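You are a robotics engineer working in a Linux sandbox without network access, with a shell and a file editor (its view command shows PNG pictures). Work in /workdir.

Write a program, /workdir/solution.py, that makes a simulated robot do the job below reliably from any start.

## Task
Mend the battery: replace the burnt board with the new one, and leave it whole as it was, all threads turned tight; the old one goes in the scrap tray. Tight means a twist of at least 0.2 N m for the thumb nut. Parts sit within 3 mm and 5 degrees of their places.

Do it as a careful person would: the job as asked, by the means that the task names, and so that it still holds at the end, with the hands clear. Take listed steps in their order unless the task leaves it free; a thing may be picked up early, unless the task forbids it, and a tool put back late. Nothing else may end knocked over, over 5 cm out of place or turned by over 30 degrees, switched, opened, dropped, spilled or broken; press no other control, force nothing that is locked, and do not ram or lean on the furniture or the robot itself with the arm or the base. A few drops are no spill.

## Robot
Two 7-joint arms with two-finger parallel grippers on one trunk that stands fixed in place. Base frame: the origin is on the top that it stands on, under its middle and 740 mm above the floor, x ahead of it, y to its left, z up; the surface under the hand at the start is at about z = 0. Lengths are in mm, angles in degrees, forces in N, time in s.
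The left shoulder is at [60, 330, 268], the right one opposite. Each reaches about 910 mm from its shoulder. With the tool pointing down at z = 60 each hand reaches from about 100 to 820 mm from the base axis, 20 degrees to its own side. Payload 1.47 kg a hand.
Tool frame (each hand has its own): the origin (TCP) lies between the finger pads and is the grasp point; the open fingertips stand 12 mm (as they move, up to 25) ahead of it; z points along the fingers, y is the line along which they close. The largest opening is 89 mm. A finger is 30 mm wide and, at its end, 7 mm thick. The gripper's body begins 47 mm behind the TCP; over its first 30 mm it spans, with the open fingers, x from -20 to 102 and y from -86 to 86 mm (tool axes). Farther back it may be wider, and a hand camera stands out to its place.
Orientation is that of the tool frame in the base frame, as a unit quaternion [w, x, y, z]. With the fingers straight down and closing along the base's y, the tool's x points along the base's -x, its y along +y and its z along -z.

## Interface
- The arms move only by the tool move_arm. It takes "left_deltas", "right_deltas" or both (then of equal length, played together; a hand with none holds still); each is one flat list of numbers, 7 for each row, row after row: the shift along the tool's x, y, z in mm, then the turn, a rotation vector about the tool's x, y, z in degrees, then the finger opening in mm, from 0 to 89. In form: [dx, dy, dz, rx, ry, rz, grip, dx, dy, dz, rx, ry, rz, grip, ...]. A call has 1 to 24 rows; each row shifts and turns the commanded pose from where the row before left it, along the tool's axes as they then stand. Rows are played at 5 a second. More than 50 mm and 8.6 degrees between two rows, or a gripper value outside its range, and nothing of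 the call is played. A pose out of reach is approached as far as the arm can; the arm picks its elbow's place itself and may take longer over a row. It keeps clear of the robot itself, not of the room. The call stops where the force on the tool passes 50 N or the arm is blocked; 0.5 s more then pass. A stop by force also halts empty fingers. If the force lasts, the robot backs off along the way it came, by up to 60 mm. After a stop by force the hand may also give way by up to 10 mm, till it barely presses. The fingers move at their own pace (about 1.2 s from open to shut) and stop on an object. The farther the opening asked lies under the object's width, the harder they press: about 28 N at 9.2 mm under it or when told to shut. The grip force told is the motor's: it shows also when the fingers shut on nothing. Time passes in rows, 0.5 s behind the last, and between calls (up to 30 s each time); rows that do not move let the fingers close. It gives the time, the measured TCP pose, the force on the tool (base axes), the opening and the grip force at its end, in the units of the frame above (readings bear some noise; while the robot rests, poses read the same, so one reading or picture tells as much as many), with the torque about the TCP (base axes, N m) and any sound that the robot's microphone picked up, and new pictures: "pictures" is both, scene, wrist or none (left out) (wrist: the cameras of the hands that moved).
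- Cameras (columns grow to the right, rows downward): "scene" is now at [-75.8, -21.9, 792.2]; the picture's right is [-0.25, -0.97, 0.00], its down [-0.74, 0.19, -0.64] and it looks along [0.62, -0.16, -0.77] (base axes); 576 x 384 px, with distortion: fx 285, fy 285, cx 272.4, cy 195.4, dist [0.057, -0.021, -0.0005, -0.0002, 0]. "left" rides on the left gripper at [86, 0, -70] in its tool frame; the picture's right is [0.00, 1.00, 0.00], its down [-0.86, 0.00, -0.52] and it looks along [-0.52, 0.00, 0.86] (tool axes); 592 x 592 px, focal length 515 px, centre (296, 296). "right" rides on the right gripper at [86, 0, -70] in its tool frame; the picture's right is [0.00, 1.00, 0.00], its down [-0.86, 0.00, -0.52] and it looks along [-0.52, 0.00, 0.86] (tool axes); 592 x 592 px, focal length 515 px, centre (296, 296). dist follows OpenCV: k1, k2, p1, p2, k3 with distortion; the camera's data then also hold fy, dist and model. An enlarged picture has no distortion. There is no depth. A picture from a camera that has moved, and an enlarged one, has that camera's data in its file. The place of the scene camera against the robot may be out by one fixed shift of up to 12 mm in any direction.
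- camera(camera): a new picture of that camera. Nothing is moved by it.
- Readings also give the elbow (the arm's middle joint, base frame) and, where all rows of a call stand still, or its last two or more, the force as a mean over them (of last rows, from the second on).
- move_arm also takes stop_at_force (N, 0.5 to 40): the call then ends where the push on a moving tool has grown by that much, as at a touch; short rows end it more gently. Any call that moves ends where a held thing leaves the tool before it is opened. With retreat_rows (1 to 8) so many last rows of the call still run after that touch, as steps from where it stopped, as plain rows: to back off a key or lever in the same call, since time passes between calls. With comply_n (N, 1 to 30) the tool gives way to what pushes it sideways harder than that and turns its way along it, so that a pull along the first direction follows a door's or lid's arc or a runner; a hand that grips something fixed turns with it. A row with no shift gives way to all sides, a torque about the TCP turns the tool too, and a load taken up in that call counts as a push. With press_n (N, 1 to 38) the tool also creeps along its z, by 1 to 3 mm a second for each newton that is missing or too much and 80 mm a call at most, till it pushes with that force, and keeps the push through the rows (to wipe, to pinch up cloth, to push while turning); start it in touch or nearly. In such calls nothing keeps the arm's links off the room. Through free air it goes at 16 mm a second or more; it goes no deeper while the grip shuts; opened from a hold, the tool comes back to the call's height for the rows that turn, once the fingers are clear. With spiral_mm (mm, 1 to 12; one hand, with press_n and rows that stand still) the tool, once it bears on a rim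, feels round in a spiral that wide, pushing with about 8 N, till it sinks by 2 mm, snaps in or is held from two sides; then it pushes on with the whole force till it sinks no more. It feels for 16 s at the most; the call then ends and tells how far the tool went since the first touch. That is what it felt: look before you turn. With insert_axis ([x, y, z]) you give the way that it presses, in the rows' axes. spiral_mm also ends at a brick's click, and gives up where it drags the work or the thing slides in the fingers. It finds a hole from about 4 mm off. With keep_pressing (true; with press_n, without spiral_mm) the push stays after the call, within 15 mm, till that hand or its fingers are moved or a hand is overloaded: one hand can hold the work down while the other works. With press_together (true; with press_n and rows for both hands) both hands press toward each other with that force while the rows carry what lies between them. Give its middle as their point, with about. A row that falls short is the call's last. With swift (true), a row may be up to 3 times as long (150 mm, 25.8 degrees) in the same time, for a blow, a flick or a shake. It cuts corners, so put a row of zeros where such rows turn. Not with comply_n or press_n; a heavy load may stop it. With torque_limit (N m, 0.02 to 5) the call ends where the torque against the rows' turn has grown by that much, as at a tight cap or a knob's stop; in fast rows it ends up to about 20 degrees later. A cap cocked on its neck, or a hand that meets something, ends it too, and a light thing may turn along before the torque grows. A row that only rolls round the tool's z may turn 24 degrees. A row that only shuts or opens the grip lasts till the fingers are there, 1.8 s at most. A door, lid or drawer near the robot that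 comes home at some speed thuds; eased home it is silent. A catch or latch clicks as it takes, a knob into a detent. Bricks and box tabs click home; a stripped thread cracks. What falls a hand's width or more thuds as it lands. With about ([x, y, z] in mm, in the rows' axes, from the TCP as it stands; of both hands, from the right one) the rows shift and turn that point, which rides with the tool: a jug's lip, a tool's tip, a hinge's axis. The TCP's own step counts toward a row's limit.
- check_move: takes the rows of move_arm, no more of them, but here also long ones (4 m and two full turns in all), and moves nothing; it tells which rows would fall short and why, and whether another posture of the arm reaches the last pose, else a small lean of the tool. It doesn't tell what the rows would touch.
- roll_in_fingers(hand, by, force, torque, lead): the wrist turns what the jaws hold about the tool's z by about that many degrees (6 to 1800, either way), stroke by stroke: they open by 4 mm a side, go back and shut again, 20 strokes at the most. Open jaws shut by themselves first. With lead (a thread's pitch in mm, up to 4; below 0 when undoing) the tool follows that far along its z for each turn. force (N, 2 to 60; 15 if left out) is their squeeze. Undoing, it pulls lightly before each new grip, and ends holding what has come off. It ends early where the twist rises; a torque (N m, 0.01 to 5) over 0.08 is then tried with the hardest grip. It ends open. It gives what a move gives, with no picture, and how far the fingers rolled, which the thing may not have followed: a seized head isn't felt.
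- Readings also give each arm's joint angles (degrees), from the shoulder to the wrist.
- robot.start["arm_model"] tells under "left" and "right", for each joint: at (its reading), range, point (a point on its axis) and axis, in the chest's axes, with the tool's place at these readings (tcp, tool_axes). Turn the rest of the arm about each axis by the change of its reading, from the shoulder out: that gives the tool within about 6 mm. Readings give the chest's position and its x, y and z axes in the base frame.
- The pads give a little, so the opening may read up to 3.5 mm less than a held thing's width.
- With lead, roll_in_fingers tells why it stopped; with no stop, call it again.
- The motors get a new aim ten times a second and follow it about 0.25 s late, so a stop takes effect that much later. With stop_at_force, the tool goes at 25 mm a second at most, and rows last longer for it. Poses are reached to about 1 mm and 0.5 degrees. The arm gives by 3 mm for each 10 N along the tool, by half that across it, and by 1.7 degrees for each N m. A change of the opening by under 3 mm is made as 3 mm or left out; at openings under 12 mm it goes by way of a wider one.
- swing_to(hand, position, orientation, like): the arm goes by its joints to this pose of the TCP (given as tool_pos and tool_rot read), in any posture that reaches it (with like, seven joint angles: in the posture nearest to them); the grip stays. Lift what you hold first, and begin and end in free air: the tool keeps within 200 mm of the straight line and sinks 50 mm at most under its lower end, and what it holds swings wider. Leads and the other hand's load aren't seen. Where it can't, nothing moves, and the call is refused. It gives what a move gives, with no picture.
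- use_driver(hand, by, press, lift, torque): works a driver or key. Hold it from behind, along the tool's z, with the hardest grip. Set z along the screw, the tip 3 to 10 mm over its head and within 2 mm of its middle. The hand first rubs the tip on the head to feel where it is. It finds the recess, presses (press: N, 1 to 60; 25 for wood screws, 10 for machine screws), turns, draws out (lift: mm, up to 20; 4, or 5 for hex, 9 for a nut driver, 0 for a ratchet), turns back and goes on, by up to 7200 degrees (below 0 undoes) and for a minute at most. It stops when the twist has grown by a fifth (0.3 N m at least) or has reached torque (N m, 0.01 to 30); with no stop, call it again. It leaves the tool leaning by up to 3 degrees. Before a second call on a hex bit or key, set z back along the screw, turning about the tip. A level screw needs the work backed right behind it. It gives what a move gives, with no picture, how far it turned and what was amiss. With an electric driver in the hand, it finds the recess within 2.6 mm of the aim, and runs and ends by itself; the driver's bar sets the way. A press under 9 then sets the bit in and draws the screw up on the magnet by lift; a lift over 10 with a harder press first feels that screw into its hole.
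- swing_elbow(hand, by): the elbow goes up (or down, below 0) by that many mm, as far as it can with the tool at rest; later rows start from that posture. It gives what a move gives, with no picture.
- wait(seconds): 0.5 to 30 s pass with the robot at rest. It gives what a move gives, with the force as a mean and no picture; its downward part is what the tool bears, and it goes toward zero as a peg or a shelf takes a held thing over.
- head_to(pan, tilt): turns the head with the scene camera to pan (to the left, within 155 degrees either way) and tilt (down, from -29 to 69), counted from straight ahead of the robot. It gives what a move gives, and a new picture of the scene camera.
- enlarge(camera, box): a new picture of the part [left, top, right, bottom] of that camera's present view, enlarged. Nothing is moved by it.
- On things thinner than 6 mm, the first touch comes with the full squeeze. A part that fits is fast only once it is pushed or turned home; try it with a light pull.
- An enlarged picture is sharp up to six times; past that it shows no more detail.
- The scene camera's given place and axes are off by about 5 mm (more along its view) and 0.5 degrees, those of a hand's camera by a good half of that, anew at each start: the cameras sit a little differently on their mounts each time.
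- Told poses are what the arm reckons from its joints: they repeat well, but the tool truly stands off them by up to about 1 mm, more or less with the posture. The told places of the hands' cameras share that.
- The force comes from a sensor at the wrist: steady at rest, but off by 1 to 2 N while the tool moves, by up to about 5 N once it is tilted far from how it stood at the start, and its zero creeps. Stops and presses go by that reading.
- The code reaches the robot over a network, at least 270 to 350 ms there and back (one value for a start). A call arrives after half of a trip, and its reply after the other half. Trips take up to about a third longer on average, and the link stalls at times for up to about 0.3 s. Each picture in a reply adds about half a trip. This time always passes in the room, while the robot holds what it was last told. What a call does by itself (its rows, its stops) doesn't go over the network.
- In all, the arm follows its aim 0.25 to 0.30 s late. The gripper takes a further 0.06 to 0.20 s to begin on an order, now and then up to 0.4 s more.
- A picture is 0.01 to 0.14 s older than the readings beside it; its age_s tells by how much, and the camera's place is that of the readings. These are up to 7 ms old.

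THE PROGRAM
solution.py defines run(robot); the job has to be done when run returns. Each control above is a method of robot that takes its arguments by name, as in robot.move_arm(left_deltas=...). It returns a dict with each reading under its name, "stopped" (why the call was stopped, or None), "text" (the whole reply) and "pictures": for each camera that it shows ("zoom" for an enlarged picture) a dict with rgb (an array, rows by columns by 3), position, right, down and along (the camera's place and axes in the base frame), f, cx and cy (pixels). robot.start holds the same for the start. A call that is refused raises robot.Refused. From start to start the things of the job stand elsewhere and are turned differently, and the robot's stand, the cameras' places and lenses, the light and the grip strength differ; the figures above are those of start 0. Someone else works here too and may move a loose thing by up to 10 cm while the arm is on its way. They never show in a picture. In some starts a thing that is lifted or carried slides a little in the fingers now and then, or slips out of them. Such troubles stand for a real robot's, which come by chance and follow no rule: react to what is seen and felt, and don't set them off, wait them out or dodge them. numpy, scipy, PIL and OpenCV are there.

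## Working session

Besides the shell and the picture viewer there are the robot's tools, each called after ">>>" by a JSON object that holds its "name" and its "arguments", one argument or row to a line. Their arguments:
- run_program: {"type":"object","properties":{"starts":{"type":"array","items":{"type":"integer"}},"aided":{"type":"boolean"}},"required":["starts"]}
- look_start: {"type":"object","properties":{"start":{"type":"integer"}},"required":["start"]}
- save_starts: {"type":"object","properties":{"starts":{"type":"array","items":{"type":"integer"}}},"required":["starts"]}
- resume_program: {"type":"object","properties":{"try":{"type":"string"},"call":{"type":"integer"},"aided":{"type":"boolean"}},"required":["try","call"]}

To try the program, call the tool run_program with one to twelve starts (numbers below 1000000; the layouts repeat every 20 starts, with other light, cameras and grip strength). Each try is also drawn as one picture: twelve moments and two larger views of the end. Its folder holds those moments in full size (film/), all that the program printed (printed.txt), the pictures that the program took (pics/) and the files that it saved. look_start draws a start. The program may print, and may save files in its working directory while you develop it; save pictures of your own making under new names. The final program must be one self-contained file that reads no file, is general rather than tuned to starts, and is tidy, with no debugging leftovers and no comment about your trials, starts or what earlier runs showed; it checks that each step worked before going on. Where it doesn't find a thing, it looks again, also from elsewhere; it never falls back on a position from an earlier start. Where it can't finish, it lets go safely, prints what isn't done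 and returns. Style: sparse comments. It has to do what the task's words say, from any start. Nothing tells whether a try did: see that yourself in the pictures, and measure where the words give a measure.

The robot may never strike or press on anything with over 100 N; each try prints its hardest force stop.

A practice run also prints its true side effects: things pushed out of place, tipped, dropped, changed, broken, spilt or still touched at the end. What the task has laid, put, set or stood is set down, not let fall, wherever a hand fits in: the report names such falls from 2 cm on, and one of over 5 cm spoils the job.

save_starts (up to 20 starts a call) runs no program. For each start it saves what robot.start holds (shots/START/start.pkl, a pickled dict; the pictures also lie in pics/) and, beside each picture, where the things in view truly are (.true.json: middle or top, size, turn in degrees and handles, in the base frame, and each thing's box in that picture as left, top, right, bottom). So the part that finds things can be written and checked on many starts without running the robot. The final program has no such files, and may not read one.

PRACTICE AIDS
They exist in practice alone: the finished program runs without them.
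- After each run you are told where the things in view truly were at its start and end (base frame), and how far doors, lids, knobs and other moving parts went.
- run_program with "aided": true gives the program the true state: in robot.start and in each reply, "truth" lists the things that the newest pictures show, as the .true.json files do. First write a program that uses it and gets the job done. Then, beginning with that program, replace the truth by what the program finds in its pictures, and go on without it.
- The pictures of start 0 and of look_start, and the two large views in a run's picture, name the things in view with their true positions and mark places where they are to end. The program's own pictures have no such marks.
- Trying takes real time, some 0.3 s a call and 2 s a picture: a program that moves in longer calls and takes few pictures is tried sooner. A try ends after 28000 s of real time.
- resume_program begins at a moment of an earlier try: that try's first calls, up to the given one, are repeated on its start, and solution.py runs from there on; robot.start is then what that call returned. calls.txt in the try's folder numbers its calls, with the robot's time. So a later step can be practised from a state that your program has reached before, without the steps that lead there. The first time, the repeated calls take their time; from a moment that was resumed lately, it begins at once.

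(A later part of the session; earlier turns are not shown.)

>>> {"name": "run_program", "arguments": {
  "starts": [422,423,424,425,426,427,428,429,430,431,432,438],
  "aided": true
}}

```text
start 422: the program ran to its end; ended at 931 s after 461 calls; force stops 0; side effects: none; picture: runs/055_start422/film.png
truly, at the start (base frame, mm): new board middle [170.0, 247.0, 8.0], turned 87.0 degrees; service hatch middle [260.0, -70.0, 79.0], turned -90.0 degrees; thumb nut middle [260.0, 0.0, 79.0], turned -90.0 degrees; thumb nut middle [260.0, -140.0, 79.0], turned -90.0 degrees; scrap top [327.0, -346.0, 4.0], turned -123.0 degrees; scooter pack middle [260.0, -40.0, 44.0], turned -90.0 degrees; leaflet middle [555.0, -210.0, 133.0], turned -84.0 degrees; scrap tray middle [327.0, -346.0, 15.0], turned -123.0 degrees
truly, at the end (base frame, mm): new board middle [259.0, -70.0, 58.0], turned -90.0 degrees; service hatch middle [259.0, -70.0, 78.0], turned -90.0 degrees; thumb nut middle [260.0, -1.0, 79.0], turned 90.0 degrees; thumb nut middle [259.0, -141.0, 79.0], turned -48.0 degrees; burnt board middle [331.0, -341.0, 12.0], turned 56.0 degrees; scrap top [327.0, -347.0, 4.0], turned -123.0 degrees; scooter pack middle [259.0, -41.0, 44.0], turned -90.0 degrees; leaflet middle [555.0, -210.0, 133.0], turned -84.0 degrees; scrap tray middle [327.0, -347.0, 15.0], turned -123.0 degrees
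done {'thumb nut': 2, 'hatch': 1, 'burnt board': 2, 'new board': 1}

start 423: the program ran to its end; ended at 1090 s after 549 calls; force stops 1, the hardest at 50 N; side effects: none; picture: runs/055_start423/film.png
truly, at the start (base frame, mm): new board middle [197.0, 228.0, 8.0], turned 42.0 degrees; service hatch middle [260.0, -70.0, 79.0], turned -90.0 degrees; thumb nut middle [260.0, 0.0, 79.0], turned -90.0 degrees; thumb nut middle [260.0, -140.0, 79.0], turned -90.0 degrees; scrap top [223.0, -388.0, 4.0], turned -104.0 degrees; leaflet middle [554.0, -131.0, 133.0], turned -102.0 degrees; scooter pack middle [260.0, -40.0, 44.0], turned -90.0 degrees; scrap tray middle [223.0, -388.0, 15.0], turned -104.0 degrees
truly, at the end (base frame, mm): service hatch middle [261.0, -70.0, 78.0], turned -90.0 degrees; thumb nut middle [261.0, 0.0, 79.0], turned 127.0 degrees; thumb nut middle [261.0, -140.0, 79.0], turned -33.0 degrees; burnt board middle [222.0, -390.0, 12.0], turned -104.0 degrees; scrap top [223.0, -388.0, 4.0], turned -104.0 degrees; scooter pack middle [261.0, -40.0, 44.0], turned -90.0 degrees; leaflet middle [555.0, -131.0, 133.0], turned -102.0 degrees; scrap tray middle [223.0, -388.0, 15.0], turned -104.0 degrees
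done {'hatch': 2, 'burnt board': 2, 'thumb nut': 2}

start 424: the program ran to its end; ended at 984 s after 494 calls; force stops 0; side effects: none; picture: runs/055_start424/film.png
truly, at the start (base frame, mm): new board middle [43.0, 207.0, 8.0], turned -151.0 degrees; service hatch middle [260.0, -20.0, 79.0], turned -90.0 degrees; thumb nut middle [260.0, 50.0, 79.0], turned -90.0 degrees; thumb nut middle [260.0, -90.0, 79.0], turned -90.0 degrees; scrap top [268.0, -262.0, 4.0], turned -79.0 degrees; scrap tray middle [268.0, -262.0, 15.0], turned -79.0 degrees; leaflet middle [565.0, -12.0, 133.0], turned -78.0 degrees; scooter pack middle [260.0, 10.0, 44.0], turned -90.0 degrees
truly, at the end (base frame, mm): new board middle [259.0, -20.0, 58.0], turned -90.0 degrees; service hatch middle [260.0, -20.0, 78.0], turned -90.0 degrees; thumb nut middle [259.0, 49.0, 79.0], turned -3.0 degrees; thumb nut middle [259.0, -91.0, 79.0], turned -71.0 degrees; burnt board middle [268.0, -261.0, 12.0], turned -79.0 degrees; scrap top [268.0, -262.0, 4.0], turned -79.0 degrees; scooter pack middle [259.0, 9.0, 44.0], turned -90.0 degrees; scrap tray middle [268.0, -262.0, 15.0], turned -79.0 degrees; leaflet middle [565.0, -12.0, 133.0], turned -78.0 degrees
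done {'thumb nut': 1, 'hatch': 1}

start 425: the program ran to its end; ended at 674 s after 338 calls; force stops 0; side effects: none; picture: runs/055_start425/film.png
truly, at the start (base frame, mm): new board middle [282.0, -103.0, 8.0], turned 54.0 degrees; service hatch middle [570.0, -40.0, 79.0], turned 0.0 degrees; thumb nut middle [500.0, -40.0, 79.0], turned 0.0 degrees; thumb nut middle [640.0, -40.0, 79.0], turned 0.0 degrees; scrap top [875.0, -126.0, 4.0], turned -29.0 degrees; leaflet middle [679.0, 201.0, 133.0], turned 17.0 degrees; scooter pack middle [540.0, -40.0, 44.0], turned 0.0 degrees
truly, at the end (base frame, mm): new board middle [571.0, -40.0, 58.0], turned 0.0 degrees; service hatch middle [561.0, -165.0, 21.0], turned -1.0 degrees; thumb nut middle [510.0, -154.0, 8.0], turned -91.0 degrees; thumb nut middle [636.0, -222.0, 8.0], turned 105.0 degrees; burnt board middle [861.0, -119.0, 12.0], turned -49.0 degrees; scrap top [875.0, -126.0, 4.0], turned -29.0 degrees; scooter pack middle [540.0, -40.0, 44.0], turned 0.0 degrees; leaflet middle [679.0, 201.0, 133.0], turned 17.0 degrees; scrap tray middle [875.0, -126.0, 15.0], turned -29.0 degrees
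Stopped: no hand can bring the hatch to its place (fit the hatch)

start 426: the program ran to its end; ended at 1104 s after 842 calls; force stops 0; side effects: none; picture: runs/055_start426/film.png
truly, at the start (base frame, mm): new board middle [835.0, 110.0, 8.0], turned 108.0 degrees; service hatch middle [530.0, 40.0, 79.0], turned -180.0 degrees; thumb nut middle [600.0, 40.0, 79.0], turned -180.0 degrees; thumb nut middle [460.0, 40.0, 79.0], turned -180.0 degrees; scrap top [250.0, 99.0, 4.0], turned -146.0 degrees; leaflet middle [604.0, -224.0, 133.0], turned -160.0 degrees; scrap tray middle [250.0, 99.0, 15.0], turned -146.0 degrees; scooter pack middle [560.0, 40.0, 44.0], turned -180.0 degrees
truly, at the end (base frame, mm): new board middle [531.0, 41.0, 58.0], turned -180.0 degrees; service hatch middle [620.0, 240.0, 11.0], turned 150.0 degrees; thumb nut middle [577.0, 145.0, 8.0], turned 174.0 degrees; thumb nut middle [500.0, 160.0, 8.0], turned -139.0 degrees; burnt board middle [248.0, 97.0, 12.0], turned 34.0 degrees; scrap top [251.0, 100.0, 4.0], turned -146.0 degrees; scooter pack middle [560.0, 40.0, 44.0], turned 180.0 degrees; scrap tray middle [251.0, 100.0, 15.0], turned -146.0 degrees
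Stopped: the hatch doesn't stay in the fingers or doesn't go to its place (fit the hatch)

start 427: the program ran to its end; ended at 517 s after 301 calls; force stops 0; side effects: none; picture: runs/055_start427/film.png
truly, at the start (base frame, mm): new board middle [197.0, 135.0, 8.0], turned 133.0 degrees; service hatch middle [260.0, -120.0, 79.0], turned -90.0 degrees; thumb nut middle [260.0, -50.0, 79.0], turned -90.0 degrees; thumb nut middle [260.0, -190.0, 79.0], turned -90.0 degrees; scrap top [214.0, -356.0, 4.0], turned -96.0 degrees; leaflet middle [509.0, -139.0, 133.0], turned -82.0 degrees; scooter pack middle [260.0, -90.0, 44.0], turned -90.0 degrees; scrap tray middle [214.0, -356.0, 15.0], turned -96.0 degrees
truly, at the end (base frame, mm): new board middle [197.0, 135.0, 8.0], turned 133.0 degrees; service hatch middle [260.0, -121.0, 79.0], turned -90.0 degrees; thumb nut middle [355.0, 179.0, 8.0], turned -78.0 degrees; thumb nut middle [360.0, -299.0, 8.0], turned -98.0 degrees; scrap top [214.0, -356.0, 4.0], turned -96.0 degrees; leaflet middle [509.0, -139.0, 133.0], turned -82.0 degrees; scrap tray middle [214.0, -356.0, 15.0], turned -96.0 degrees; scooter pack middle [260.0, -91.0, 44.0], turned -90.0 degrees
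Stopped: the right arm can't be taken out of the way (take off the hatch)

start 428: the program ran to its end; ended at 567 s after 282 calls; force stops 0; side effects: none; picture: runs/055_start428/film.png
truly, at the start (base frame, mm): new board middle [276.0, 194.0, 8.0], turned -26.0 degrees; service hatch middle [260.0, -70.0, 79.0], turned -90.0 degrees; thumb nut middle [260.0, 0.0, 79.0], turned -90.0 degrees; thumb nut middle [260.0, -140.0, 79.0], turned -90.0 degrees; scrap top [252.0, -303.0, 4.0], turned -108.0 degrees; leaflet middle [518.0, -229.0, 133.0], turned -79.0 degrees; scooter pack middle [260.0, -40.0, 44.0], turned -90.0 degrees; scrap tray middle [252.0, -303.0, 15.0], turned -108.0 degrees
truly, at the end (base frame, mm): new board middle [276.0, 194.0, 8.0], turned -26.0 degrees; service hatch middle [260.0, -71.0, 79.0], turned -90.0 degrees; thumb nut middle [400.0, 40.0, 8.0], turned -149.0 degrees; thumb nut middle [329.0, -51.0, 13.0], turned -87.0 degrees; scrap top [252.0, -303.0, 4.0], turned -108.0 degrees; scooter pack middle [260.0, -41.0, 44.0], turned -90.0 degrees; leaflet middle [518.0, -229.0, 133.0], turned -79.0 degrees; scrap tray middle [252.0, -303.0, 15.0], turned -108.0 degrees
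Stopped: the thumb nut doesn't stay in the fingers or doesn't go to its place (take off a thumb nut)

start 429: the program ran to its end; ended at 1006 s after 520 calls; force stops 0; side effects: none; picture: runs/055_start429/film.png
truly, at the start (base frame, mm): new board middle [242.0, -164.0, 8.0], turned -152.0 degrees; service hatch middle [570.0, -40.0, 79.0], turned 0.0 degrees; thumb nut middle [500.0, -40.0, 79.0], turned 0.0 degrees; thumb nut middle [640.0, -40.0, 79.0], turned 0.0 degrees; scrap top [806.0, -163.0, 4.0], turned 32.0 degrees; scooter pack middle [540.0, -40.0, 44.0], turned 0.0 degrees; leaflet middle [742.0, 205.0, 133.0], turned 1.0 degrees
truly, at the end (base frame, mm): service hatch middle [569.0, -40.0, 78.0], turned 0.0 degrees; thumb nut middle [500.0, -40.0, 79.0], turned 30.0 degrees; thumb nut middle [640.0, -40.0, 79.0], turned -2.0 degrees; burnt board middle [806.0, -163.0, 12.0], turned 32.0 degrees; scrap top [806.0, -163.0, 4.0], turned 32.0 degrees; scooter pack middle [540.0, -40.0, 44.0], turned 0.0 degrees; leaflet middle [742.0, 205.0, 133.0], turned 1.0 degrees; scrap tray middle [806.0, -163.0, 15.0], turned 32.0 degrees
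done {'hatch': 1, 'thumb nut': 2}

start 430: the program ran to its end; ended at 536 s after 254 calls; force stops 0; side effects: none; picture: runs/055_start430/film.png
truly, at the start (base frame, mm): new board middle [271.0, -40.0, 8.0], turned -142.0 degrees; service hatch middle [570.0, -40.0, 79.0], turned 0.0 degrees; thumb nut middle [500.0, -40.0, 79.0], turned 0.0 degrees; thumb nut middle [640.0, -40.0, 79.0], turned 0.0 degrees; scrap top [872.0, -102.0, 4.0], turned -4.0 degrees; leaflet middle [563.0, 204.0, 133.0], turned 14.0 degrees; scooter pack middle [540.0, -40.0, 44.0], turned 0.0 degrees
truly, at the end (base frame, mm): new board middle [271.0, -40.0, 8.0], turned -142.0 degrees; service hatch middle [570.0, -39.0, 79.0], turned 0.0 degrees; thumb nut middle [535.0, -219.0, 8.0], turned -16.0 degrees; thumb nut middle [111.0, -274.0, 13.0], turned 24.0 degrees; scrap top [872.0, -102.0, 4.0], turned -4.0 degrees
Stopped: no hand can bring the thumb nut to its place (take off a thumb nut)

start 431: the program ran to its end; ended at 1371 s after 707 calls; force stops 0; side effects: none; picture: runs/055_start431/film.png
truly, at the start (base frame, mm): service hatch middle [260.0, 230.0, 79.0], turned -90.0 degrees; thumb nut middle [260.0, 300.0, 79.0], turned -90.0 degrees; thumb nut middle [260.0, 160.0, 79.0], turned -90.0 degrees; scrap top [164.0, -11.0, 4.0], turned -116.0 degrees; leaflet middle [512.0, 282.0, 133.0], turned -92.0 degrees; scooter pack middle [260.0, 260.0, 44.0], turned -90.0 degrees; scrap tray middle [164.0, -11.0, 15.0], turned -116.0 degrees
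truly, at the end (base frame, mm): service hatch middle [261.0, 229.0, 78.0], turned -90.0 degrees; thumb nut middle [260.0, 300.0, 79.0], turned -136.0 degrees; thumb nut middle [260.0, 160.0, 79.0], turned -16.0 degrees; burnt board middle [168.0, -6.0, 12.0], turned -117.0 degrees; scrap top [165.0, -11.0, 4.0], turned -116.0 degrees; scooter pack middle [260.0, 260.0, 44.0], turned -90.0 degrees; leaflet middle [513.0, 282.0, 133.0], turned -92.0 degrees; scrap tray middle [165.0, -11.0, 15.0], turned -116.0 degrees
done {'thumb nut': 2, 'hatch': 2}

start 432: the program ran to its end; ended at 1381 s after 737 calls; force stops 0; side effects: none; picture: runs/055_start432/film.png
truly, at the start (base frame, mm): new board middle [49.0, 136.0, 8.0], turned -108.0 degrees; service hatch middle [260.0, -70.0, 79.0], turned -90.0 degrees; thumb nut middle [260.0, 0.0, 79.0], turned -90.0 degrees; thumb nut middle [260.0, -140.0, 79.0], turned -90.0 degrees; scrap top [204.0, -313.0, 4.0], turned -110.0 degrees; leaflet middle [532.0, -201.0, 133.0], turned -85.0 degrees; scooter pack middle [260.0, -40.0, 44.0], turned -90.0 degrees
truly, at the end (base frame, mm): service hatch middle [261.0, -70.0, 78.0], turned -90.0 degrees; thumb nut middle [260.0, 0.0, 79.0], turned 61.0 degrees; thumb nut middle [260.0, -140.0, 79.0], turned -40.0 degrees; burnt board middle [204.0, -313.0, 12.0], turned -110.0 degrees; scrap top [204.0, -313.0, 4.0], turned -110.0 degrees; scooter pack middle [260.0, -40.0, 44.0], turned -90.0 degrees; leaflet middle [532.0, -201.0, 133.0], turned -85.0 degrees; scrap tray middle [204.0, -313.0, 15.0], turned -110.0 degrees
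done {'burnt board': 1, 'new board': 2, 'hatch': 2, 'thumb nut': 2}

start 438: the program ran to its end; ended at 335 s after 149 calls; force stops 0; side effects: none; picture: runs/055_start438/film.png
truly, at the start (base frame, mm): new board middle [224.0, 428.0, 8.0], turned -143.0 degrees; service hatch middle [260.0, 130.0, 79.0], turned -90.0 degrees; thumb nut middle [260.0, 200.0, 79.0], turned -90.0 degrees; thumb nut middle [260.0, 60.0, 79.0], turned -90.0 degrees; scrap top [152.0, -72.0, 4.0], turned -86.0 degrees; leaflet middle [506.0, 106.0, 133.0], turned -91.0 degrees; scooter pack middle [260.0, 160.0, 44.0], turned -90.0 degrees; scrap tray middle [152.0, -72.0, 15.0], turned -86.0 degrees
truly, at the end (base frame, mm): service hatch middle [261.0, 129.0, 79.0], turned -90.0 degrees; thumb nut middle [160.0, 121.0, 8.0], turned -66.0 degrees; thumb nut middle [393.0, 152.0, 8.0], turned -15.0 degrees; scrap top [152.0, -72.0, 4.0], turned -86.0 degrees; scooter pack middle [261.0, 159.0, 44.0], turned -90.0 degrees; leaflet middle [507.0, 106.0, 133.0], turned -91.0 degrees; scrap tray middle [152.0, -72.0, 15.0], turned -86.0 degrees
Stopped: no hand can bring the thumb nut to its place (take off a thumb nut)
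```

```bash
cd /workdir; for s in 427 438; do echo "=== $s"; grep -vE "^ *sight|^      T " runs/055_start$s/log.txt | tail -42 | cut -c1-230; done
```

```text
=== 427
#281 check R right hand would fall short: row 6, 7, 8, 9 (row 6: joint 6 at its end (1 is at the shoulder); short by 39.0 mm and 3.0 degrees; another posture of the arm reaches the last pose)
#282 check R right hand would fall short: row 5, 6, 7, 8 (row 5: joint 6 at its end (1 is at the shoulder); short by 40.0 mm and 4.0 degrees; another posture of the arm reaches the last pose)
#283 check R right hand would fall short: row 5, 6, 7, 8 (row 5: joint 5, 6 at its end (1 is at the shoulder); short by 59.0 mm and 6.0 degrees; another posture of the arm reaches the last pose)
#284 check R ok
#285 check R right hand would fall short: row 6, 7, 8, 9 (row 6: joint 6 at its end (1 is at the shoulder); short by 37.0 mm and 1.0 degrees; another posture of the arm reaches the last pose)
#286 check R right hand would fall short: row 6, 7, 8, 9 (row 6: joint 6 at its end (1 is at the shoulder); short by 37.0 mm and 1.0 degrees; another posture of the arm reaches the last pose)
#287 check R right hand would fall short: row 5, 6, 7, 8 (row 5: joint 6 at its end (1 is at the shoulder); short by 37.0 mm and 1.0 degrees; another posture of the arm reaches the last pose)
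#288 check R right hand would fall short: row 4, 5, 6, 7 (row 4: joint 6 at its end (1 is at the shoulder); short by 36.0 mm and 2.0 degrees; another posture of the arm reaches the last pose)
#289 check R ok
#290 check R right hand would fall short: row 6, 7, 8, 9 (row 6: joint 6 at its end (1 is at the shoulder); short by 36.0 mm and 1.0 degrees; another posture of the arm reaches the last pose)
#291 check R right hand would fall short: row 6, 7, 8, 9 (row 6: joint 6 at its end (1 is at the shoulder); short by 36.0 mm and 1.0 degrees; another posture of the arm reaches the last pose)
#292 check R right hand would fall short: row 5, 6, 7, 8 (row 5: joint 6 at its end (1 is at the shoulder); short by 35.0 mm and 1.0 degrees; another posture of the arm reaches the last pose)
#293 check R right hand would fall short: row 4, 5, 6, 7 (row 4: joint 6 at its end (1 is at the shoulder); short by 36.0 mm and 1.0 degrees; another posture of the arm reaches the last pose)
#294 check R ok
#295 check R right hand would fall short: row 6, 7, 8, 9 (row 6: joint 5, 6 at its end (1 is at the shoulder); short by 34.0 mm and 3.0 degrees; another posture of the arm reaches the last pose)
#296 check R right hand would fall short: row 6, 7, 8, 9 (row 6: joint 5, 6 at its end (1 is at the shoulder); short by 34.0 mm and 2.0 degrees; another posture of the arm reaches the last pose)
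#297 check R right hand would fall short: row 5, 6, 7, 8 (row 5: joint 5, 6 at its end (1 is at the shoulder); short by 34.0 mm and 3.0 degrees; another posture of the arm reaches the last pose)
#298 check R right hand would fall short: row 5, 6, 7, 8 (row 5: joint 5, 6 at its end (1 is at the shoulder); short by 58.0 mm and 6.0 degrees; another posture of the arm reaches the last pose)
#299 check R ok
Traceback (most recent call last):
  File "solution.py", line 1837, in run
    step()
    ~~~~^^
  File "solution.py", line 1436, in carry
    way = self.take(thing, final)
  File "solution.py", line 1319, in take
    way = self.approach(thing, goals)
  File "solution.py", line 1295, in approach
    if self.start_on(thing, way):
       ~~~~~~~~~~~~~^^^^^^^^^^^^
  File "solution.py", line 1311, in start_on
    self.use(way.arm)
    ~~~~~~~~^^^^^^^^^
  File "solution.py", line 1065, in use
    self.park(idle)
    ~~~~~~~~~^^^^^^
  File "solution.py", line 1075, in park
    raise Trouble(f"the {arm.side} arm can't be taken out of the way")
<run_path>.Trouble: the right arm can't be taken out of the way

#300 move_ R  t515 n1 g66.7 p[359.6,-299.0,95.6] yaw-89.9 tilt0.5 q[120,-23,-101,133,147,-45,-48] F[0.4,-0.1,-0.6] Mz0.00 gap66.4/0 
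#301 move_ R  t517 n5 g66.7 p[359.8,-297.9,249.9] yaw-89.8 tilt0.5 q[93,-22,-70,119,157,-69,-57] F[0.4,-0.2,-0.5] Mz0.00 gap66.4/0 
=== 438
#130 move_ R  t295 n24 g13.0 p[259.8,59.4,103.0] yaw-177.1 tilt0.2 q[9,8,54,133,-9,41,-112] F[-0.7,4.1,-5.0] Mz-0.02 gap25.9/28 
#131 move_ R  t302 n24 g13.0 p[260.3,59.3,105.4] yaw-177.1 tilt0.4 q[9,7,53,133,-9,42,-113] F[-2.3,0.4,-1.1] Mz0.01 gap25.9/28 
#132 move_ R {'stop_at_force': 5} t304 n4 g13.0 p[261.6,59.0,114.4] yaw-177.3 tilt0.2 q[8,6,54,132,-7,43,-114] F[0.2,0.4,-0.4] Mz-0.01 gap25.9/28 
#133 move_ R  t306 n7 g13.0 p[260.8,60.1,154.1] yaw-177.4 tilt0.2 q[7,0,55,130,0,50,-120] F[0.3,0.1,0.0] Mz-0.01 gap12.8/0 
   DROPPED thumb nut [260.8, 60.1, 154.1] [([160.0, 121.0, 8.0], 0), ([393.0, 152.0, 8.0], 0)]
#134 move_ R  t308 n2 g13.0 p[261.0,59.3,194.2] yaw-177.4 tilt0.2 q[7,-6,53,127,6,57,-124] F[0.7,0.3,0.2] Mz-0.01 gap12.8/0 
#135 check R ok
#136 move_ R  t310 n3 g89.0 p[261.1,58.9,239.7] yaw-177.4 tilt0.1 q[8,-10,51,121,9,65,-127] F[-0.4,0.2,0.0] Mz0.00 gap83.2/0 
#137 move_ R {'pictures': 'wrist'} t311 n1 g89.0 p[261.3,59.1,239.9] yaw-177.4 tilt0.1 q[8,-10,51,121,8,65,-127] F[0.3,0.1,-0.2] Mz0.00 gap88.7/0 
   seen thumb nut 0.64 (393.7 151.6 0.0|30.8 0.0) 0
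#138 check R ok
#139 move_ R  t316 n17 g89.0 p[261.4,59.1,239.3] yaw62.7 tilt0.2 q[-10,-18,66,121,18,66,-14] F[0.4,0.3,0.2] Mz0.00 gap88.7/0 
#140 move_ R {'pictures': 'wrist'} t317 n1 g89.0 p[261.4,59.1,239.3] yaw62.7 tilt0.2 q[-10,-18,66,121,18,66,-14] F[0.4,0.2,0.3] Mz0.01 gap88.7/0 
   seen thumb nut 0.64 (393.7 151.6 0.0|30.8 0.0) 0
#141 check R ok
#142 move_ R  t322 n17 g89.0 p[261.5,59.4,239.4] yaw-177.4 tilt0.1 q[10,-9,49,121,8,64,-126] F[0.4,0.1,-0.2] Mz0.00 gap88.7/0 
#143 move_ R {'pictures': 'wrist'} t324 n1 g89.0 p[261.5,59.3,239.5] yaw-177.5 tilt0.1 q[10,-9,49,121,8,64,-126] F[0.5,0.1,-0.1] Mz-0.01 gap88.7/0 
   seen thumb nut 0.64 (393.7 151.6 0.0|30.8 0.0) 0
#144 check R ok
#145 move_ R  t327 n7 g89.0 p[261.8,58.7,379.5] yaw-177.5 tilt0.1 q[8,-11,48,99,8,87,-127] F[0.3,0.2,0.0] Mz-0.02 gap88.7/0 
#146 move_ R {'pictures': 'wrist'} t328 n1 g89.0 p[261.8,58.6,379.2] yaw-177.5 tilt0.1 q[8,-11,48,99,8,87,-127] F[0.3,0.2,0.0] Mz-0.02 gap88.7/0 
   seen thumb nut 0.64 (393.7 151.6 0.0|30.8 0.0) 0
#147 check R ok
#148 move_ R  t334 n17 g89.0 p[262.0,58.6,379.0] yaw62.7 tilt0.3 q[-12,-18,62,99,16,89,-14] F[0.3,0.1,0.0] Mz0.00 gap88.7/0 
#149 move_ R {'pictures': 'wrist'} t335 n1 g89.0 p[262.0,58.7,379.1] yaw62.8 tilt0.3 q[-12,-18,62,99,16,89,-14] F[0.4,0.3,0.0] Mz0.01 gap88.7/0 
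   seen thumb nut 0.64 (393.7 151.6 0.0|30.8 0.0) 0
   seen thumb nut 0.64 (393.7 151.6 0.0|30.8 0.0) 0
Traceback (most recent call last):
  File "solution.py", line 1837, in run
    step()
    ~~~~^^
  File "solution.py", line 1670, in remove_nut
    self.carry(nut)
    ~~~~~~~~~~^^^^^
  File "solution.py", line 1436, in carry
    way = self.take(thing, final)
  File "solution.py", line 1319, in take
    way = self.approach(thing, goals)
  File "solution.py", line 1297, in approach
    raise Trouble(f"no hand can bring the {thing.name} to its place")
<run_path>.Trouble: no hand can bring the thumb nut to its place
```

```bash
cd /workdir; grep -vE "^ *sight|^      T " runs/055_start427/log.txt | awk '/DROPPED/{f=1} f' | grep -v "check R right hand would" | cut -c1-200 | awk 'NR<=200' | grep -vE "check [LR] ok" | tail -105
```

```text
#130 move_ L {'stop_at_force': 8} t273 n9 g36.0 p[312.8,159.1,28.2] yaw-89.6 tilt56.9 q[41,12,-39,160,87,64,-168] F[-0.2,0.4,-0.3] Mz0.02 gap35.7/0 
#131 move_ L  t275 n1 g13.2 p[312.6,159.1,28.3] yaw-89.6 tilt56.9 q[41,12,-39,160,87,64,-168] F[-0.3,0.2,0.3] Mz0.02 gap26.1/28 
#132 move_ L {'stop_at_force': 12} t277 n5 g13.2 p[311.9,159.0,48.1] yaw-89.6 tilt56.9 q[41,4,-40,162,83,60,-163] F[-0.5,0.1,-0.6] Mz0.05 gap26.1/28 
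#133 move_ L  t278 n2 g13.2 p[312.0,158.9,83.5] yaw-89.6 tilt56.9 q[40,-8,-40,164,74,54,-153] F[0.1,-0.3,-1.0] Mz-0.03 gap26.1/28 
#135 move_ L  t283 n19 g13.2 p[373.6,179.8,93.2] yaw0.2 tilt25.0 q[38,7,-18,130,11,66,13] F[0.0,-0.1,-0.8] Mz-0.03 gap26.1/28 
#136 move_ L {'pictures': 'wrist'} t284 n1 g13.2 p[373.6,179.9,93.3] yaw0.2 tilt25.0 q[38,7,-18,130,11,66,12] F[0.0,-0.2,-0.9] Mz-0.03 gap26.1/28 
#137 move_ L  t286 n3 g13.2 p[343.8,180.2,45.0] yaw0.2 tilt25.0 q[38,9,-16,138,14,56,11] F[0.1,-0.2,-0.7] Mz-0.02 gap26.1/28 
#138 move_ L  t287 n2 g13.2 p[344.1,180.2,45.2] yaw0.2 tilt25.0 q[38,9,-16,138,14,56,11] F[0.0,-0.2,-0.7] Mz-0.02 gap26.1/28 
#139 move_ L  t288 n2 g13.2 p[344.0,179.0,44.1] yaw0.2 tilt25.0 q[39,10,-16,138,14,56,11] F[-0.1,0.0,-0.8] Mz-0.02 gap26.1/28 
#140 move_ L  t290 n2 g13.2 p[344.0,180.4,44.8] yaw-0.1 tilt25.0 q[38,9,-16,138,14,56,11] F[0.0,0.5,-0.9] Mz0.02 gap26.1/28 
#141 move_ L {'stop_at_force': 4} t293 n12 g13.2 p[344.1,180.2,29.2] yaw-0.1 tilt25.0 q[38,12,-16,138,15,54,9] F[0.0,-0.1,0.3] Mz-0.01 gap26.1/28 stopped in row 12 (left hand): TOUCH
   put thumb nut [0. 0. 0.] height -0.35
#142 move_ L  t294 n1 g36.0 p[344.1,180.3,29.2] yaw-0.1 tilt25.0 q[38,12,-16,138,16,54,9] F[0.4,0.0,-0.1] Mz-0.02 gap35.7/0 
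#143 move_ L  t296 n3 g36.0 p[373.9,180.9,93.3] yaw-0.2 tilt25.2 q[37,7,-17,130,11,66,12] F[0.0,0.0,-0.2] Mz-0.01 gap35.7/0 
#144 move_ L  t297 n2 g36.0 p[373.1,181.0,132.7] yaw-0.2 tilt25.2 q[37,3,-17,128,9,72,14] F[-0.2,-0.1,-0.2] Mz-0.03 gap35.7/0 
#146 move_ L  t299 n6 g89.0 p[340.1,180.2,240.3] yaw-4.5 tilt0.0 q[38,-31,-9,143,-5,67,28] F[-0.2,-0.1,0.2] Mz-0.02 gap88.7/0 
#147 move_ L {'pictures': 'wrist'} t300 n1 g89.0 p[340.1,180.1,240.2] yaw-4.5 tilt0.1 q[38,-31,-9,143,-5,67,28] F[-0.1,-0.2,0.2] Mz-0.02 gap88.7/0 
   seen thumb nut 0.87 (324.7 184.6 -0.1|0.7 0.0) 2
   way thumb nut right 3.8 grip 180/0 (360.0 180.0 0.0|30.0 0.0) rolls -117 64 stretch 501 387 z 83
#149 move_ L  t307 n17 g89.0 p[219.4,520.2,578.5] yaw73.7 tilt0.0 q[6,-27,-27,74,-15,129,45] F[-0.3,0.1,-0.3] Mz-0.02 gap88.7/0 
#151 move_ R  t313 n24 g60.0 p[370.1,-224.4,364.2] yaw25.0 tilt0.1 q[41,-30,-16,121,-8,88,2] F[0.3,0.0,0.0] Mz0.00 gap60.0/0 
#152 move_ R  t319 n24 g60.0 p[318.2,185.3,98.7] yaw-179.4 tilt0.1 q[67,28,-4,100,3,51,-119] F[0.0,0.0,-0.2] Mz0.00 gap60.0/0 
#153 move_ R {'pictures': 'wrist'} t320 n1 g60.0 p[317.7,185.3,99.1] yaw-179.5 tilt0.2 q[67,28,-4,100,3,51,-119] F[0.0,-0.1,-0.4] Mz0.00 gap60.0/0 
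   seen thumb nut 0.93 (324.2 183.7 -0.3|1.4 0.0) 2
   way thumb nut right 3.8 grip 180/0 (360.0 180.0 0.0|30.0 0.0) rolls -118 64 stretch 499 387 z 83
#155 move_ R  t322 n2 g36.0 p[317.1,183.9,63.8] yaw-178.5 tilt0.1 q[66,31,-4,102,3,46,-120] F[0.1,-0.4,-0.3] Mz0.01 gap36.0/0 
#156 move_ R  t324 n2 g36.0 p[319.4,183.9,65.6] yaw-178.5 tilt0.2 q[66,31,-4,101,3,46,-120] F[0.0,-0.1,-0.5] Mz0.00 gap36.0/0 
#157 move_ R  t325 n2 g36.0 p[319.3,183.1,63.5] yaw-178.5 tilt0.3 q[67,31,-4,102,2,46,-119] F[0.1,-0.1,-0.3] Mz0.00 gap36.0/0 
#158 move_ R  t326 n2 g36.0 p[319.2,184.2,64.5] yaw-179.0 tilt0.1 q[66,31,-4,102,3,46,-119] F[0.0,-0.1,-0.2] Mz-0.01 gap36.0/0 
#159 move_ R {'stop_at_force': 8} t329 n9 g36.0 p[319.1,183.7,28.5] yaw-179.0 tilt0.1 q[67,35,-5,102,4,42,-120] F[0.1,-0.1,-0.3] Mz0.01 gap36.0/0 
#160 move_ R  t331 n1 g13.2 p[319.0,183.6,28.4] yaw-179.0 tilt0.1 q[67,35,-5,102,4,42,-120] F[0.0,0.0,-0.4] Mz0.00 gap24.9/28 
#161 move_ R {'stop_at_force': 12} t332 n5 g13.2 p[319.2,183.6,48.4] yaw-179.0 tilt0.1 q[67,33,-5,102,4,44,-120] F[0.2,0.0,-0.9] Mz0.00 gap24.9/28 
#162 move_ R  t334 n2 g13.2 p[318.8,183.6,83.4] yaw-179.0 tilt0.1 q[67,29,-4,101,3,49,-119] F[-0.2,0.0,-0.8] Mz0.00 gap24.9/28 
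#164 move_ R  t340 n24 g13.2 p[304.9,150.5,73.8] yaw30.0 tilt50.0 q[123,41,-41,133,60,-21,4] F[-0.8,0.3,-0.5] Mz-0.07 gap24.9/28 
#165 move_ R  t342 n1 g13.2 p[304.8,150.3,73.7] yaw30.0 tilt50.0 q[123,41,-41,133,59,-21,4] F[-0.2,-0.1,-0.6] Mz-0.02 gap24.9/28 
#166 move_ R {'pictures': 'wrist'} t343 n1 g13.2 p[304.8,150.3,73.7] yaw30.0 tilt50.0 q[123,41,-41,133,59,-21,4] F[-0.2,-0.1,-0.6] Mz-0.02 gap24.9/28 
#167 move_ R  t344 n3 g13.2 p[352.1,176.6,43.3] yaw30.0 tilt50.0 q[108,47,-33,125,50,-23,8] F[-0.1,-0.2,-0.5] Mz-0.01 gap24.9/28 
#168 move_ R  t345 n2 g13.2 p[352.9,176.6,43.2] yaw30.0 tilt50.0 q[108,47,-33,125,49,-23,8] F[-0.1,-0.1,-0.7] Mz-0.01 gap24.9/28 
#169 move_ R  t347 n2 g13.2 p[353.8,176.7,43.9] yaw30.0 tilt50.0 q[108,47,-33,125,49,-23,8] F[-0.4,0.1,-0.8] Mz-0.04 gap24.9/28 
#170 move_ R  t348 n2 g13.2 p[353.9,176.5,42.6] yaw30.0 tilt50.0 q[108,47,-33,125,49,-23,8] F[-0.1,0.1,-0.5] Mz-0.03 gap24.9/28 
#171 move_ R {'stop_at_force': 4} t352 n12 g13.2 p[354.7,176.8,27.6] yaw30.0 tilt50.0 q[106,49,-31,124,48,-25,10] F[-0.2,-0.1,0.3] Mz0.00 gap24.9/28 stopped in row 12 (right hand): TOUCH
   put thumb nut [0. 0. 0.] height -0.64
#172 move_ R  t353 n1 g36.0 p[354.7,176.8,27.6] yaw30.0 tilt50.0 q[106,49,-31,124,48,-25,10] F[-0.4,-0.2,-0.2] Mz-0.01 gap36.0/0 
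#173 move_ R  t354 n3 g36.0 p[307.9,149.2,72.2] yaw29.8 tilt49.9 q[122,41,-39,133,59,-22,3] F[-0.5,-0.2,-0.2] Mz-0.02 gap36.0/0 
#174 move_ R  t356 n2 g36.0 p[308.0,149.7,112.4] yaw29.8 tilt50.0 q[105,30,-20,127,82,-31,-29] F[-0.3,0.1,0.0] Mz-0.04 gap36.0/0 
#180 move_ R {'pictures': 'wrist'} t360 n1 g89.0 p[308.0,149.8,112.4] yaw29.8 tilt50.0 q[105,30,-20,127,82,-31,-29] F[-0.2,0.1,-0.1] Mz-0.03 gap88.7/0 
   seen thumb nut 0.88 (355.7 177.8 0.1|-0.0 0.0) 0
== take off a thumb nut
#207 move_ R  t374 n23 g60.0 p[259.7,-190.4,175.0] yaw-111.2 tilt0.1 q[74,-12,-34,137,171,-53,-22] F[0.2,-0.3,-0.2] Mz0.00 gap60.0/0 
#209 move_ R {'pictures': 'wrist'} t376 n1 g60.0 p[259.6,-190.4,175.0] yaw-111.2 tilt0.1 q[74,-12,-34,137,171,-53,-22] F[0.1,-0.1,-0.1] Mz0.00 gap60.0/0 
   pack (259.3 -91.0 -0.1|-90.0 0.0) 0.99
#210 move_ R  t378 n3 g36.0 p[258.7,-190.6,120.7] yaw-111.2 tilt0.2 q[74,-5,-37,141,174,-43,-27] F[0.1,-0.3,-0.3] Mz0.01 gap36.0/0 
#211 move_ R {'stop_at_force': 8} t380 n6 g36.0 p[259.1,-190.7,98.8] yaw-111.2 tilt0.1 q[85,-2,-49,142,176,-39,-29] F[0.0,-0.2,-0.2] Mz0.00 gap36.0/0 
#212 move_ R  t381 n1 g36.0 p[259.1,-190.6,98.9] yaw-111.2 tilt0.1 q[85,-2,-49,142,176,-39,-29] F[-0.1,0.0,-0.2] Mz0.00 gap36.0/0 
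#213 move_ R  t382 n1 g36.0 p[259.1,-190.6,98.9] yaw-111.2 tilt0.1 q[85,-2,-49,142,176,-39,-29] F[-0.1,0.0,-0.3] Mz0.00 gap36.0/0 
#214 move_ R  t383 n1 g0.0 p[259.5,-190.8,98.9] yaw-111.1 tilt0.1 q[85,-2,-49,142,176,-39,-29] F[1.7,-1.1,-0.2] Mz-0.06 gap25.5/28 
#215 move_ R {'stop_at_force': 5} t384 n3 g0.0 p[259.0,-190.9,99.0] yaw-111.0 tilt0.1 q[85,-2,-49,142,176,-39,-29] F[-1.2,-0.6,0.2] Mz0.07 gap25.5/28 stopped in row 2 (right hand): TOUCH
#216 move_ R  t386 n1 g0.0 p[259.1,-190.6,99.0] yaw-107.6 tilt0.2 q[85,-2,-49,142,176,-39,-33] F[-0.3,0.5,-0.1] Mz-0.11 gap25.2/28 
#217 move_ R  t387 n1 g0.0 p[259.1,-190.7,98.9] yaw-103.9 tilt0.2 q[85,-2,-49,142,176,-39,-36] F[-0.2,-0.2,-0.5] Mz-0.21 gap25.2/28 
#218 move_ R  t388 n1 g0.0 p[259.2,-190.7,98.9] yaw-99.4 tilt0.2 q[86,-2,-49,142,176,-39,-41] F[-0.1,-0.3,-0.1] Mz0.03 gap25.2/28 
#219 move_ R  t389 n1 g0.0 p[259.2,-190.7,98.9] yaw-95.3 tilt0.1 q[86,-2,-49,142,176,-39,-45] F[-0.6,-0.1,0.1] Mz0.08 gap25.2/28 
#220 move_ R  t390 n1 g0.0 p[259.3,-190.7,98.9] yaw-91.5 tilt0.1 q[86,-2,-49,142,176,-39,-49] F[-0.1,0.1,-0.3] Mz-0.09 gap25.2/28 
#221 move_ R  t391 n1 g0.0 p[259.3,-190.7,98.9] yaw-87.4 tilt0.2 q[86,-2,-49,142,176,-39,-53] F[0.4,-0.3,-0.1] Mz-0.05 gap25.2/27 
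#222 move_ R  t392 n1 g0.0 p[259.4,-190.7,98.9] yaw-83.4 tilt0.2 q[86,-2,-50,142,176,-39,-57] F[0.8,0.0,-0.2] Mz0.04 gap25.2/28 
#223 move_ R  t393 n1 g0.0 p[259.4,-190.7,99.0] yaw-79.1 tilt0.1 q[86,-2,-50,142,176,-39,-61] F[0.8,-0.5,-0.2] Mz-0.03 gap25.2/28 
#224 move_ R  t394 n1 g0.0 p[259.4,-190.7,99.0] yaw-75.3 tilt0.2 q[86,-2,-50,142,176,-39,-65] F[0.4,-0.2,-0.2] Mz-0.01 gap25.2/28 
#225 move_ R  t395 n1 g0.0 p[259.5,-190.7,99.0] yaw-71.4 tilt0.2 q[86,-2,-50,142,176,-39,-69] F[0.2,-0.1,-0.1] Mz-0.03 gap25.2/28 
   loose [ 0.11  0.21 -0.03 -0.08  0.09  0.05 -0.04  0.03  0.01  0.03]
#226 move_ R  t401 n20 g13.0 p[259.4,-190.7,99.2] yaw80.2 tilt0.4 q[134,-46,-75,149,125,-60,-159] F[0.8,0.8,-5.6] Mz0.03 gap25.5/28 
#227 move_ R  t408 n20 g13.0 p[259.5,-191.0,99.6] yaw80.2 tilt0.4 q[140,-68,-74,152,113,-78,-146] F[2.2,-3.0,-5.4] Mz-0.01 gap26.1/28 
#228 move_ R  t414 n20 g13.0 p[259.4,-191.1,100.5] yaw80.3 tilt0.5 q[140,-69,-74,152,113,-79,-146] F[1.9,-3.0,-5.9] Mz0.01 gap25.2/28 
#229 move_ R  t420 n20 g13.0 p[259.4,-191.3,100.7] yaw80.3 tilt0.5 q[140,-68,-74,152,113,-78,-147] F[0.8,-3.0,-7.8] Mz-0.02 gap26.1/28 
#230 move_ R  t426 n20 g13.0 p[259.6,-191.1,101.5] yaw80.2 tilt0.4 q[140,-68,-74,152,113,-78,-146] F[3.4,-0.8,-6.3] Mz-0.03 gap25.5/27 
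#231 move_ R  t432 n20 g13.0 p[259.3,-191.2,102.0] yaw80.5 tilt0.4 q[139,-66,-74,152,115,-76,-148] F[2.8,-2.4,-6.3] Mz-0.02 gap25.2/28 
#232 move_ R  t438 n20 g13.0 p[259.5,-191.1,102.0] yaw80.3 tilt0.5 q[140,-68,-74,152,113,-78,-147] F[2.7,-2.9,-6.1] Mz-0.03 gap26.1/28 
#233 move_ R  t444 n20 g13.0 p[259.4,-191.2,103.1] yaw80.5 tilt0.5 q[140,-68,-74,152,113,-79,-147] F[2.3,-3.0,-6.0] Mz-0.03 gap25.2/28 
#234 move_ R  t451 n20 g13.0 p[259.7,-190.3,104.0] yaw80.3 tilt0.3 q[139,-65,-74,151,115,-76,-148] F[2.7,-0.5,-3.1] Mz0.02 gap25.2/28 
#235 move_ R  t456 n20 g13.0 p[259.7,-190.9,103.8] yaw80.3 tilt0.3 q[140,-68,-73,152,114,-78,-147] F[3.8,-0.2,-6.2] Mz-0.02 gap26.1/28 
#236 move_ R  t463 n20 g13.0 p[259.5,-191.3,105.1] yaw79.9 tilt0.6 q[140,-68,-73,152,114,-79,-146] F[1.5,-3.4,-2.8] Mz-0.03 gap25.2/28 
#237 move_ R {'stop_at_force': 5} t464 n4 g13.0 p[259.1,-191.2,105.1] yaw79.9 tilt0.5 q[140,-68,-73,152,114,-78,-146] F[0.5,-0.7,-0.7] Mz0.03 gap25.2/28 stopped in row 2 (right hand): TOUCH
#238 move_ R  t470 n20 g13.0 p[259.2,-190.8,105.7] yaw80.0 tilt0.3 q[139,-66,-73,151,115,-76,-148] F[0.2,-0.3,-1.1] Mz0.00 gap25.5/27 
#239 move_ R {'stop_at_force': 5} t472 n4 g13.0 p[259.1,-190.8,113.6] yaw79.9 tilt0.3 q[139,-65,-72,151,117,-77,-148] F[0.3,-0.1,-1.0] Mz-0.01 gap25.5/28 
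#240 move_ R  t473 n2 g13.0 p[258.9,-190.3,154.4] yaw79.9 tilt0.3 q[138,-65,-65,147,123,-81,-151] F[0.3,0.0,-1.0] Mz-0.01 gap25.5/28 
#241 swing R {'by': 300} t475 n0 g p[259.0,-190.2,154.3] yaw79.9 tilt0.2 q[123,-37,-65,143,141,-61,-175] F[0.5,0.0,-0.8] Mz0.00 gap25.5/28 right hand out of reach, approached as far as the arm can: ro
#243 move_ R  t481 n24 g13.0 p[356.2,-294.6,149.3] yaw-83.4 tilt0.2 q[108,-18,-89,129,156,-53,-62] F[0.4,-0.1,-0.8] Mz0.00 gap25.5/27 
#244 move_ R  t482 n4 g13.0 p[360.0,-299.9,96.1] yaw-89.9 tilt0.2 q[121,-23,-102,133,147,-46,-48] F[0.1,-0.1,-0.9] Mz0.00 gap25.5/28 
#245 move_ R {'pictures': 'wrist'} t484 n1 g13.0 p[360.0,-299.9,95.9] yaw-89.9 tilt0.2 q[121,-23,-102,133,147,-46,-48] F[0.1,-0.1,-0.9] Mz0.00 gap25.5/28 
   in hand thumb nut [ 1.36 -0.42  1.86] [-0.03 -0.23 -0.  ] 0.83 1 (359.5 -301.3 70.8|-89.9 0.3)
#246 move_ R  t485 n3 g13.0 p[359.6,-299.0,39.0] yaw-89.9 tilt0.2 q[134,-27,-116,136,138,-39,-39] F[0.5,-0.1,-0.8] Mz0.00 gap25.5/28 
#247 move_ R  t486 n2 g13.0 p[360.6,-298.1,40.2] yaw-89.8 tilt0.5 q[133,-27,-115,136,138,-38,-40] F[0.3,-0.2,-1.0] Mz-0.01 gap25.5/28 
#248 move_ R  t488 n2 g13.0 p[360.9,-299.0,39.6] yaw-90.4 tilt0.2 q[134,-28,-116,135,138,-39,-39] F[0.1,0.0,-0.9] Mz0.00 gap25.5/28 
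#249 move_ R  t489 n2 g13.0 p[360.0,-299.2,40.7] yaw-89.8 tilt0.5 q[133,-27,-115,136,138,-38,-40] F[0.2,0.0,-0.8] Mz0.00 gap25.5/28 
#250 move_ R {'stop_at_force': 4} t492 n12 g13.0 p[359.9,-298.8,25.6] yaw-89.9 tilt0.5 q[136,-28,-118,137,135,-36,-36] F[0.5,-0.2,0.1] Mz0.00 gap25.5/28 stopped in row 12 (right hand): TOUCH
   put thumb nut [0. 0. 0.] height 0.45
#251 move_ R  t494 n1 g36.0 p[359.9,-298.8,25.5] yaw-89.9 tilt0.5 q[136,-28,-118,137,135,-36,-36] F[0.3,-0.3,-0.3] Mz0.00 gap35.7/0 
#252 move_ R  t495 n3 g36.0 p[359.5,-299.0,95.7] yaw-89.9 tilt0.5 q[120,-23,-101,133,147,-45,-48] F[0.2,0.1,-0.4] Mz0.00 gap35.7/0 
#253 move_ R  t497 n1 g60.0 p[359.6,-299.0,95.6] yaw-89.9 tilt0.5 q[120,-23,-101,133,147,-45,-48] F[0.2,0.1,-0.6] Mz0.00 gap59.7/0 
#254 move_ R {'pictures': 'wrist'} t498 n1 g60.0 p[359.6,-299.0,95.6] yaw-89.9 tilt0.5 q[120,-23,-101,133,147,-45,-48] F[0.2,0.2,-0.3] Mz0.00 gap59.7/0 
   seen thumb nut 0.94 (359.6 -299.9 0.1|-0.0 0.0) 0
== take off the hatch
   way hatch right 2.5 grip 180/0 (280.0 280.0 0.0|0.0 0.0) rolls -44 -110 stretch 228 573 z 152
   way hatch right 2.5 grip 180/0 (280.0 280.0 0.0|-180.0 0.0) rolls -44 70 stretch 228 573 z 152
   way hatch right 2.9 grip 0/0 (280.0 280.0 0.0|0.0 0.0) rolls 136 70 stretch 228 573 z 152
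   way hatch right 2.9 grip 0/0 (280.0 280.0 0.0|30.0 0.0) rolls 136 40 stretch 228 573 z 152
   way hatch left 3.5 grip 0/0 (460.0 220.0 0.0|-90.0 0.0) rolls 24 75 stretch 424 339 z 270
```

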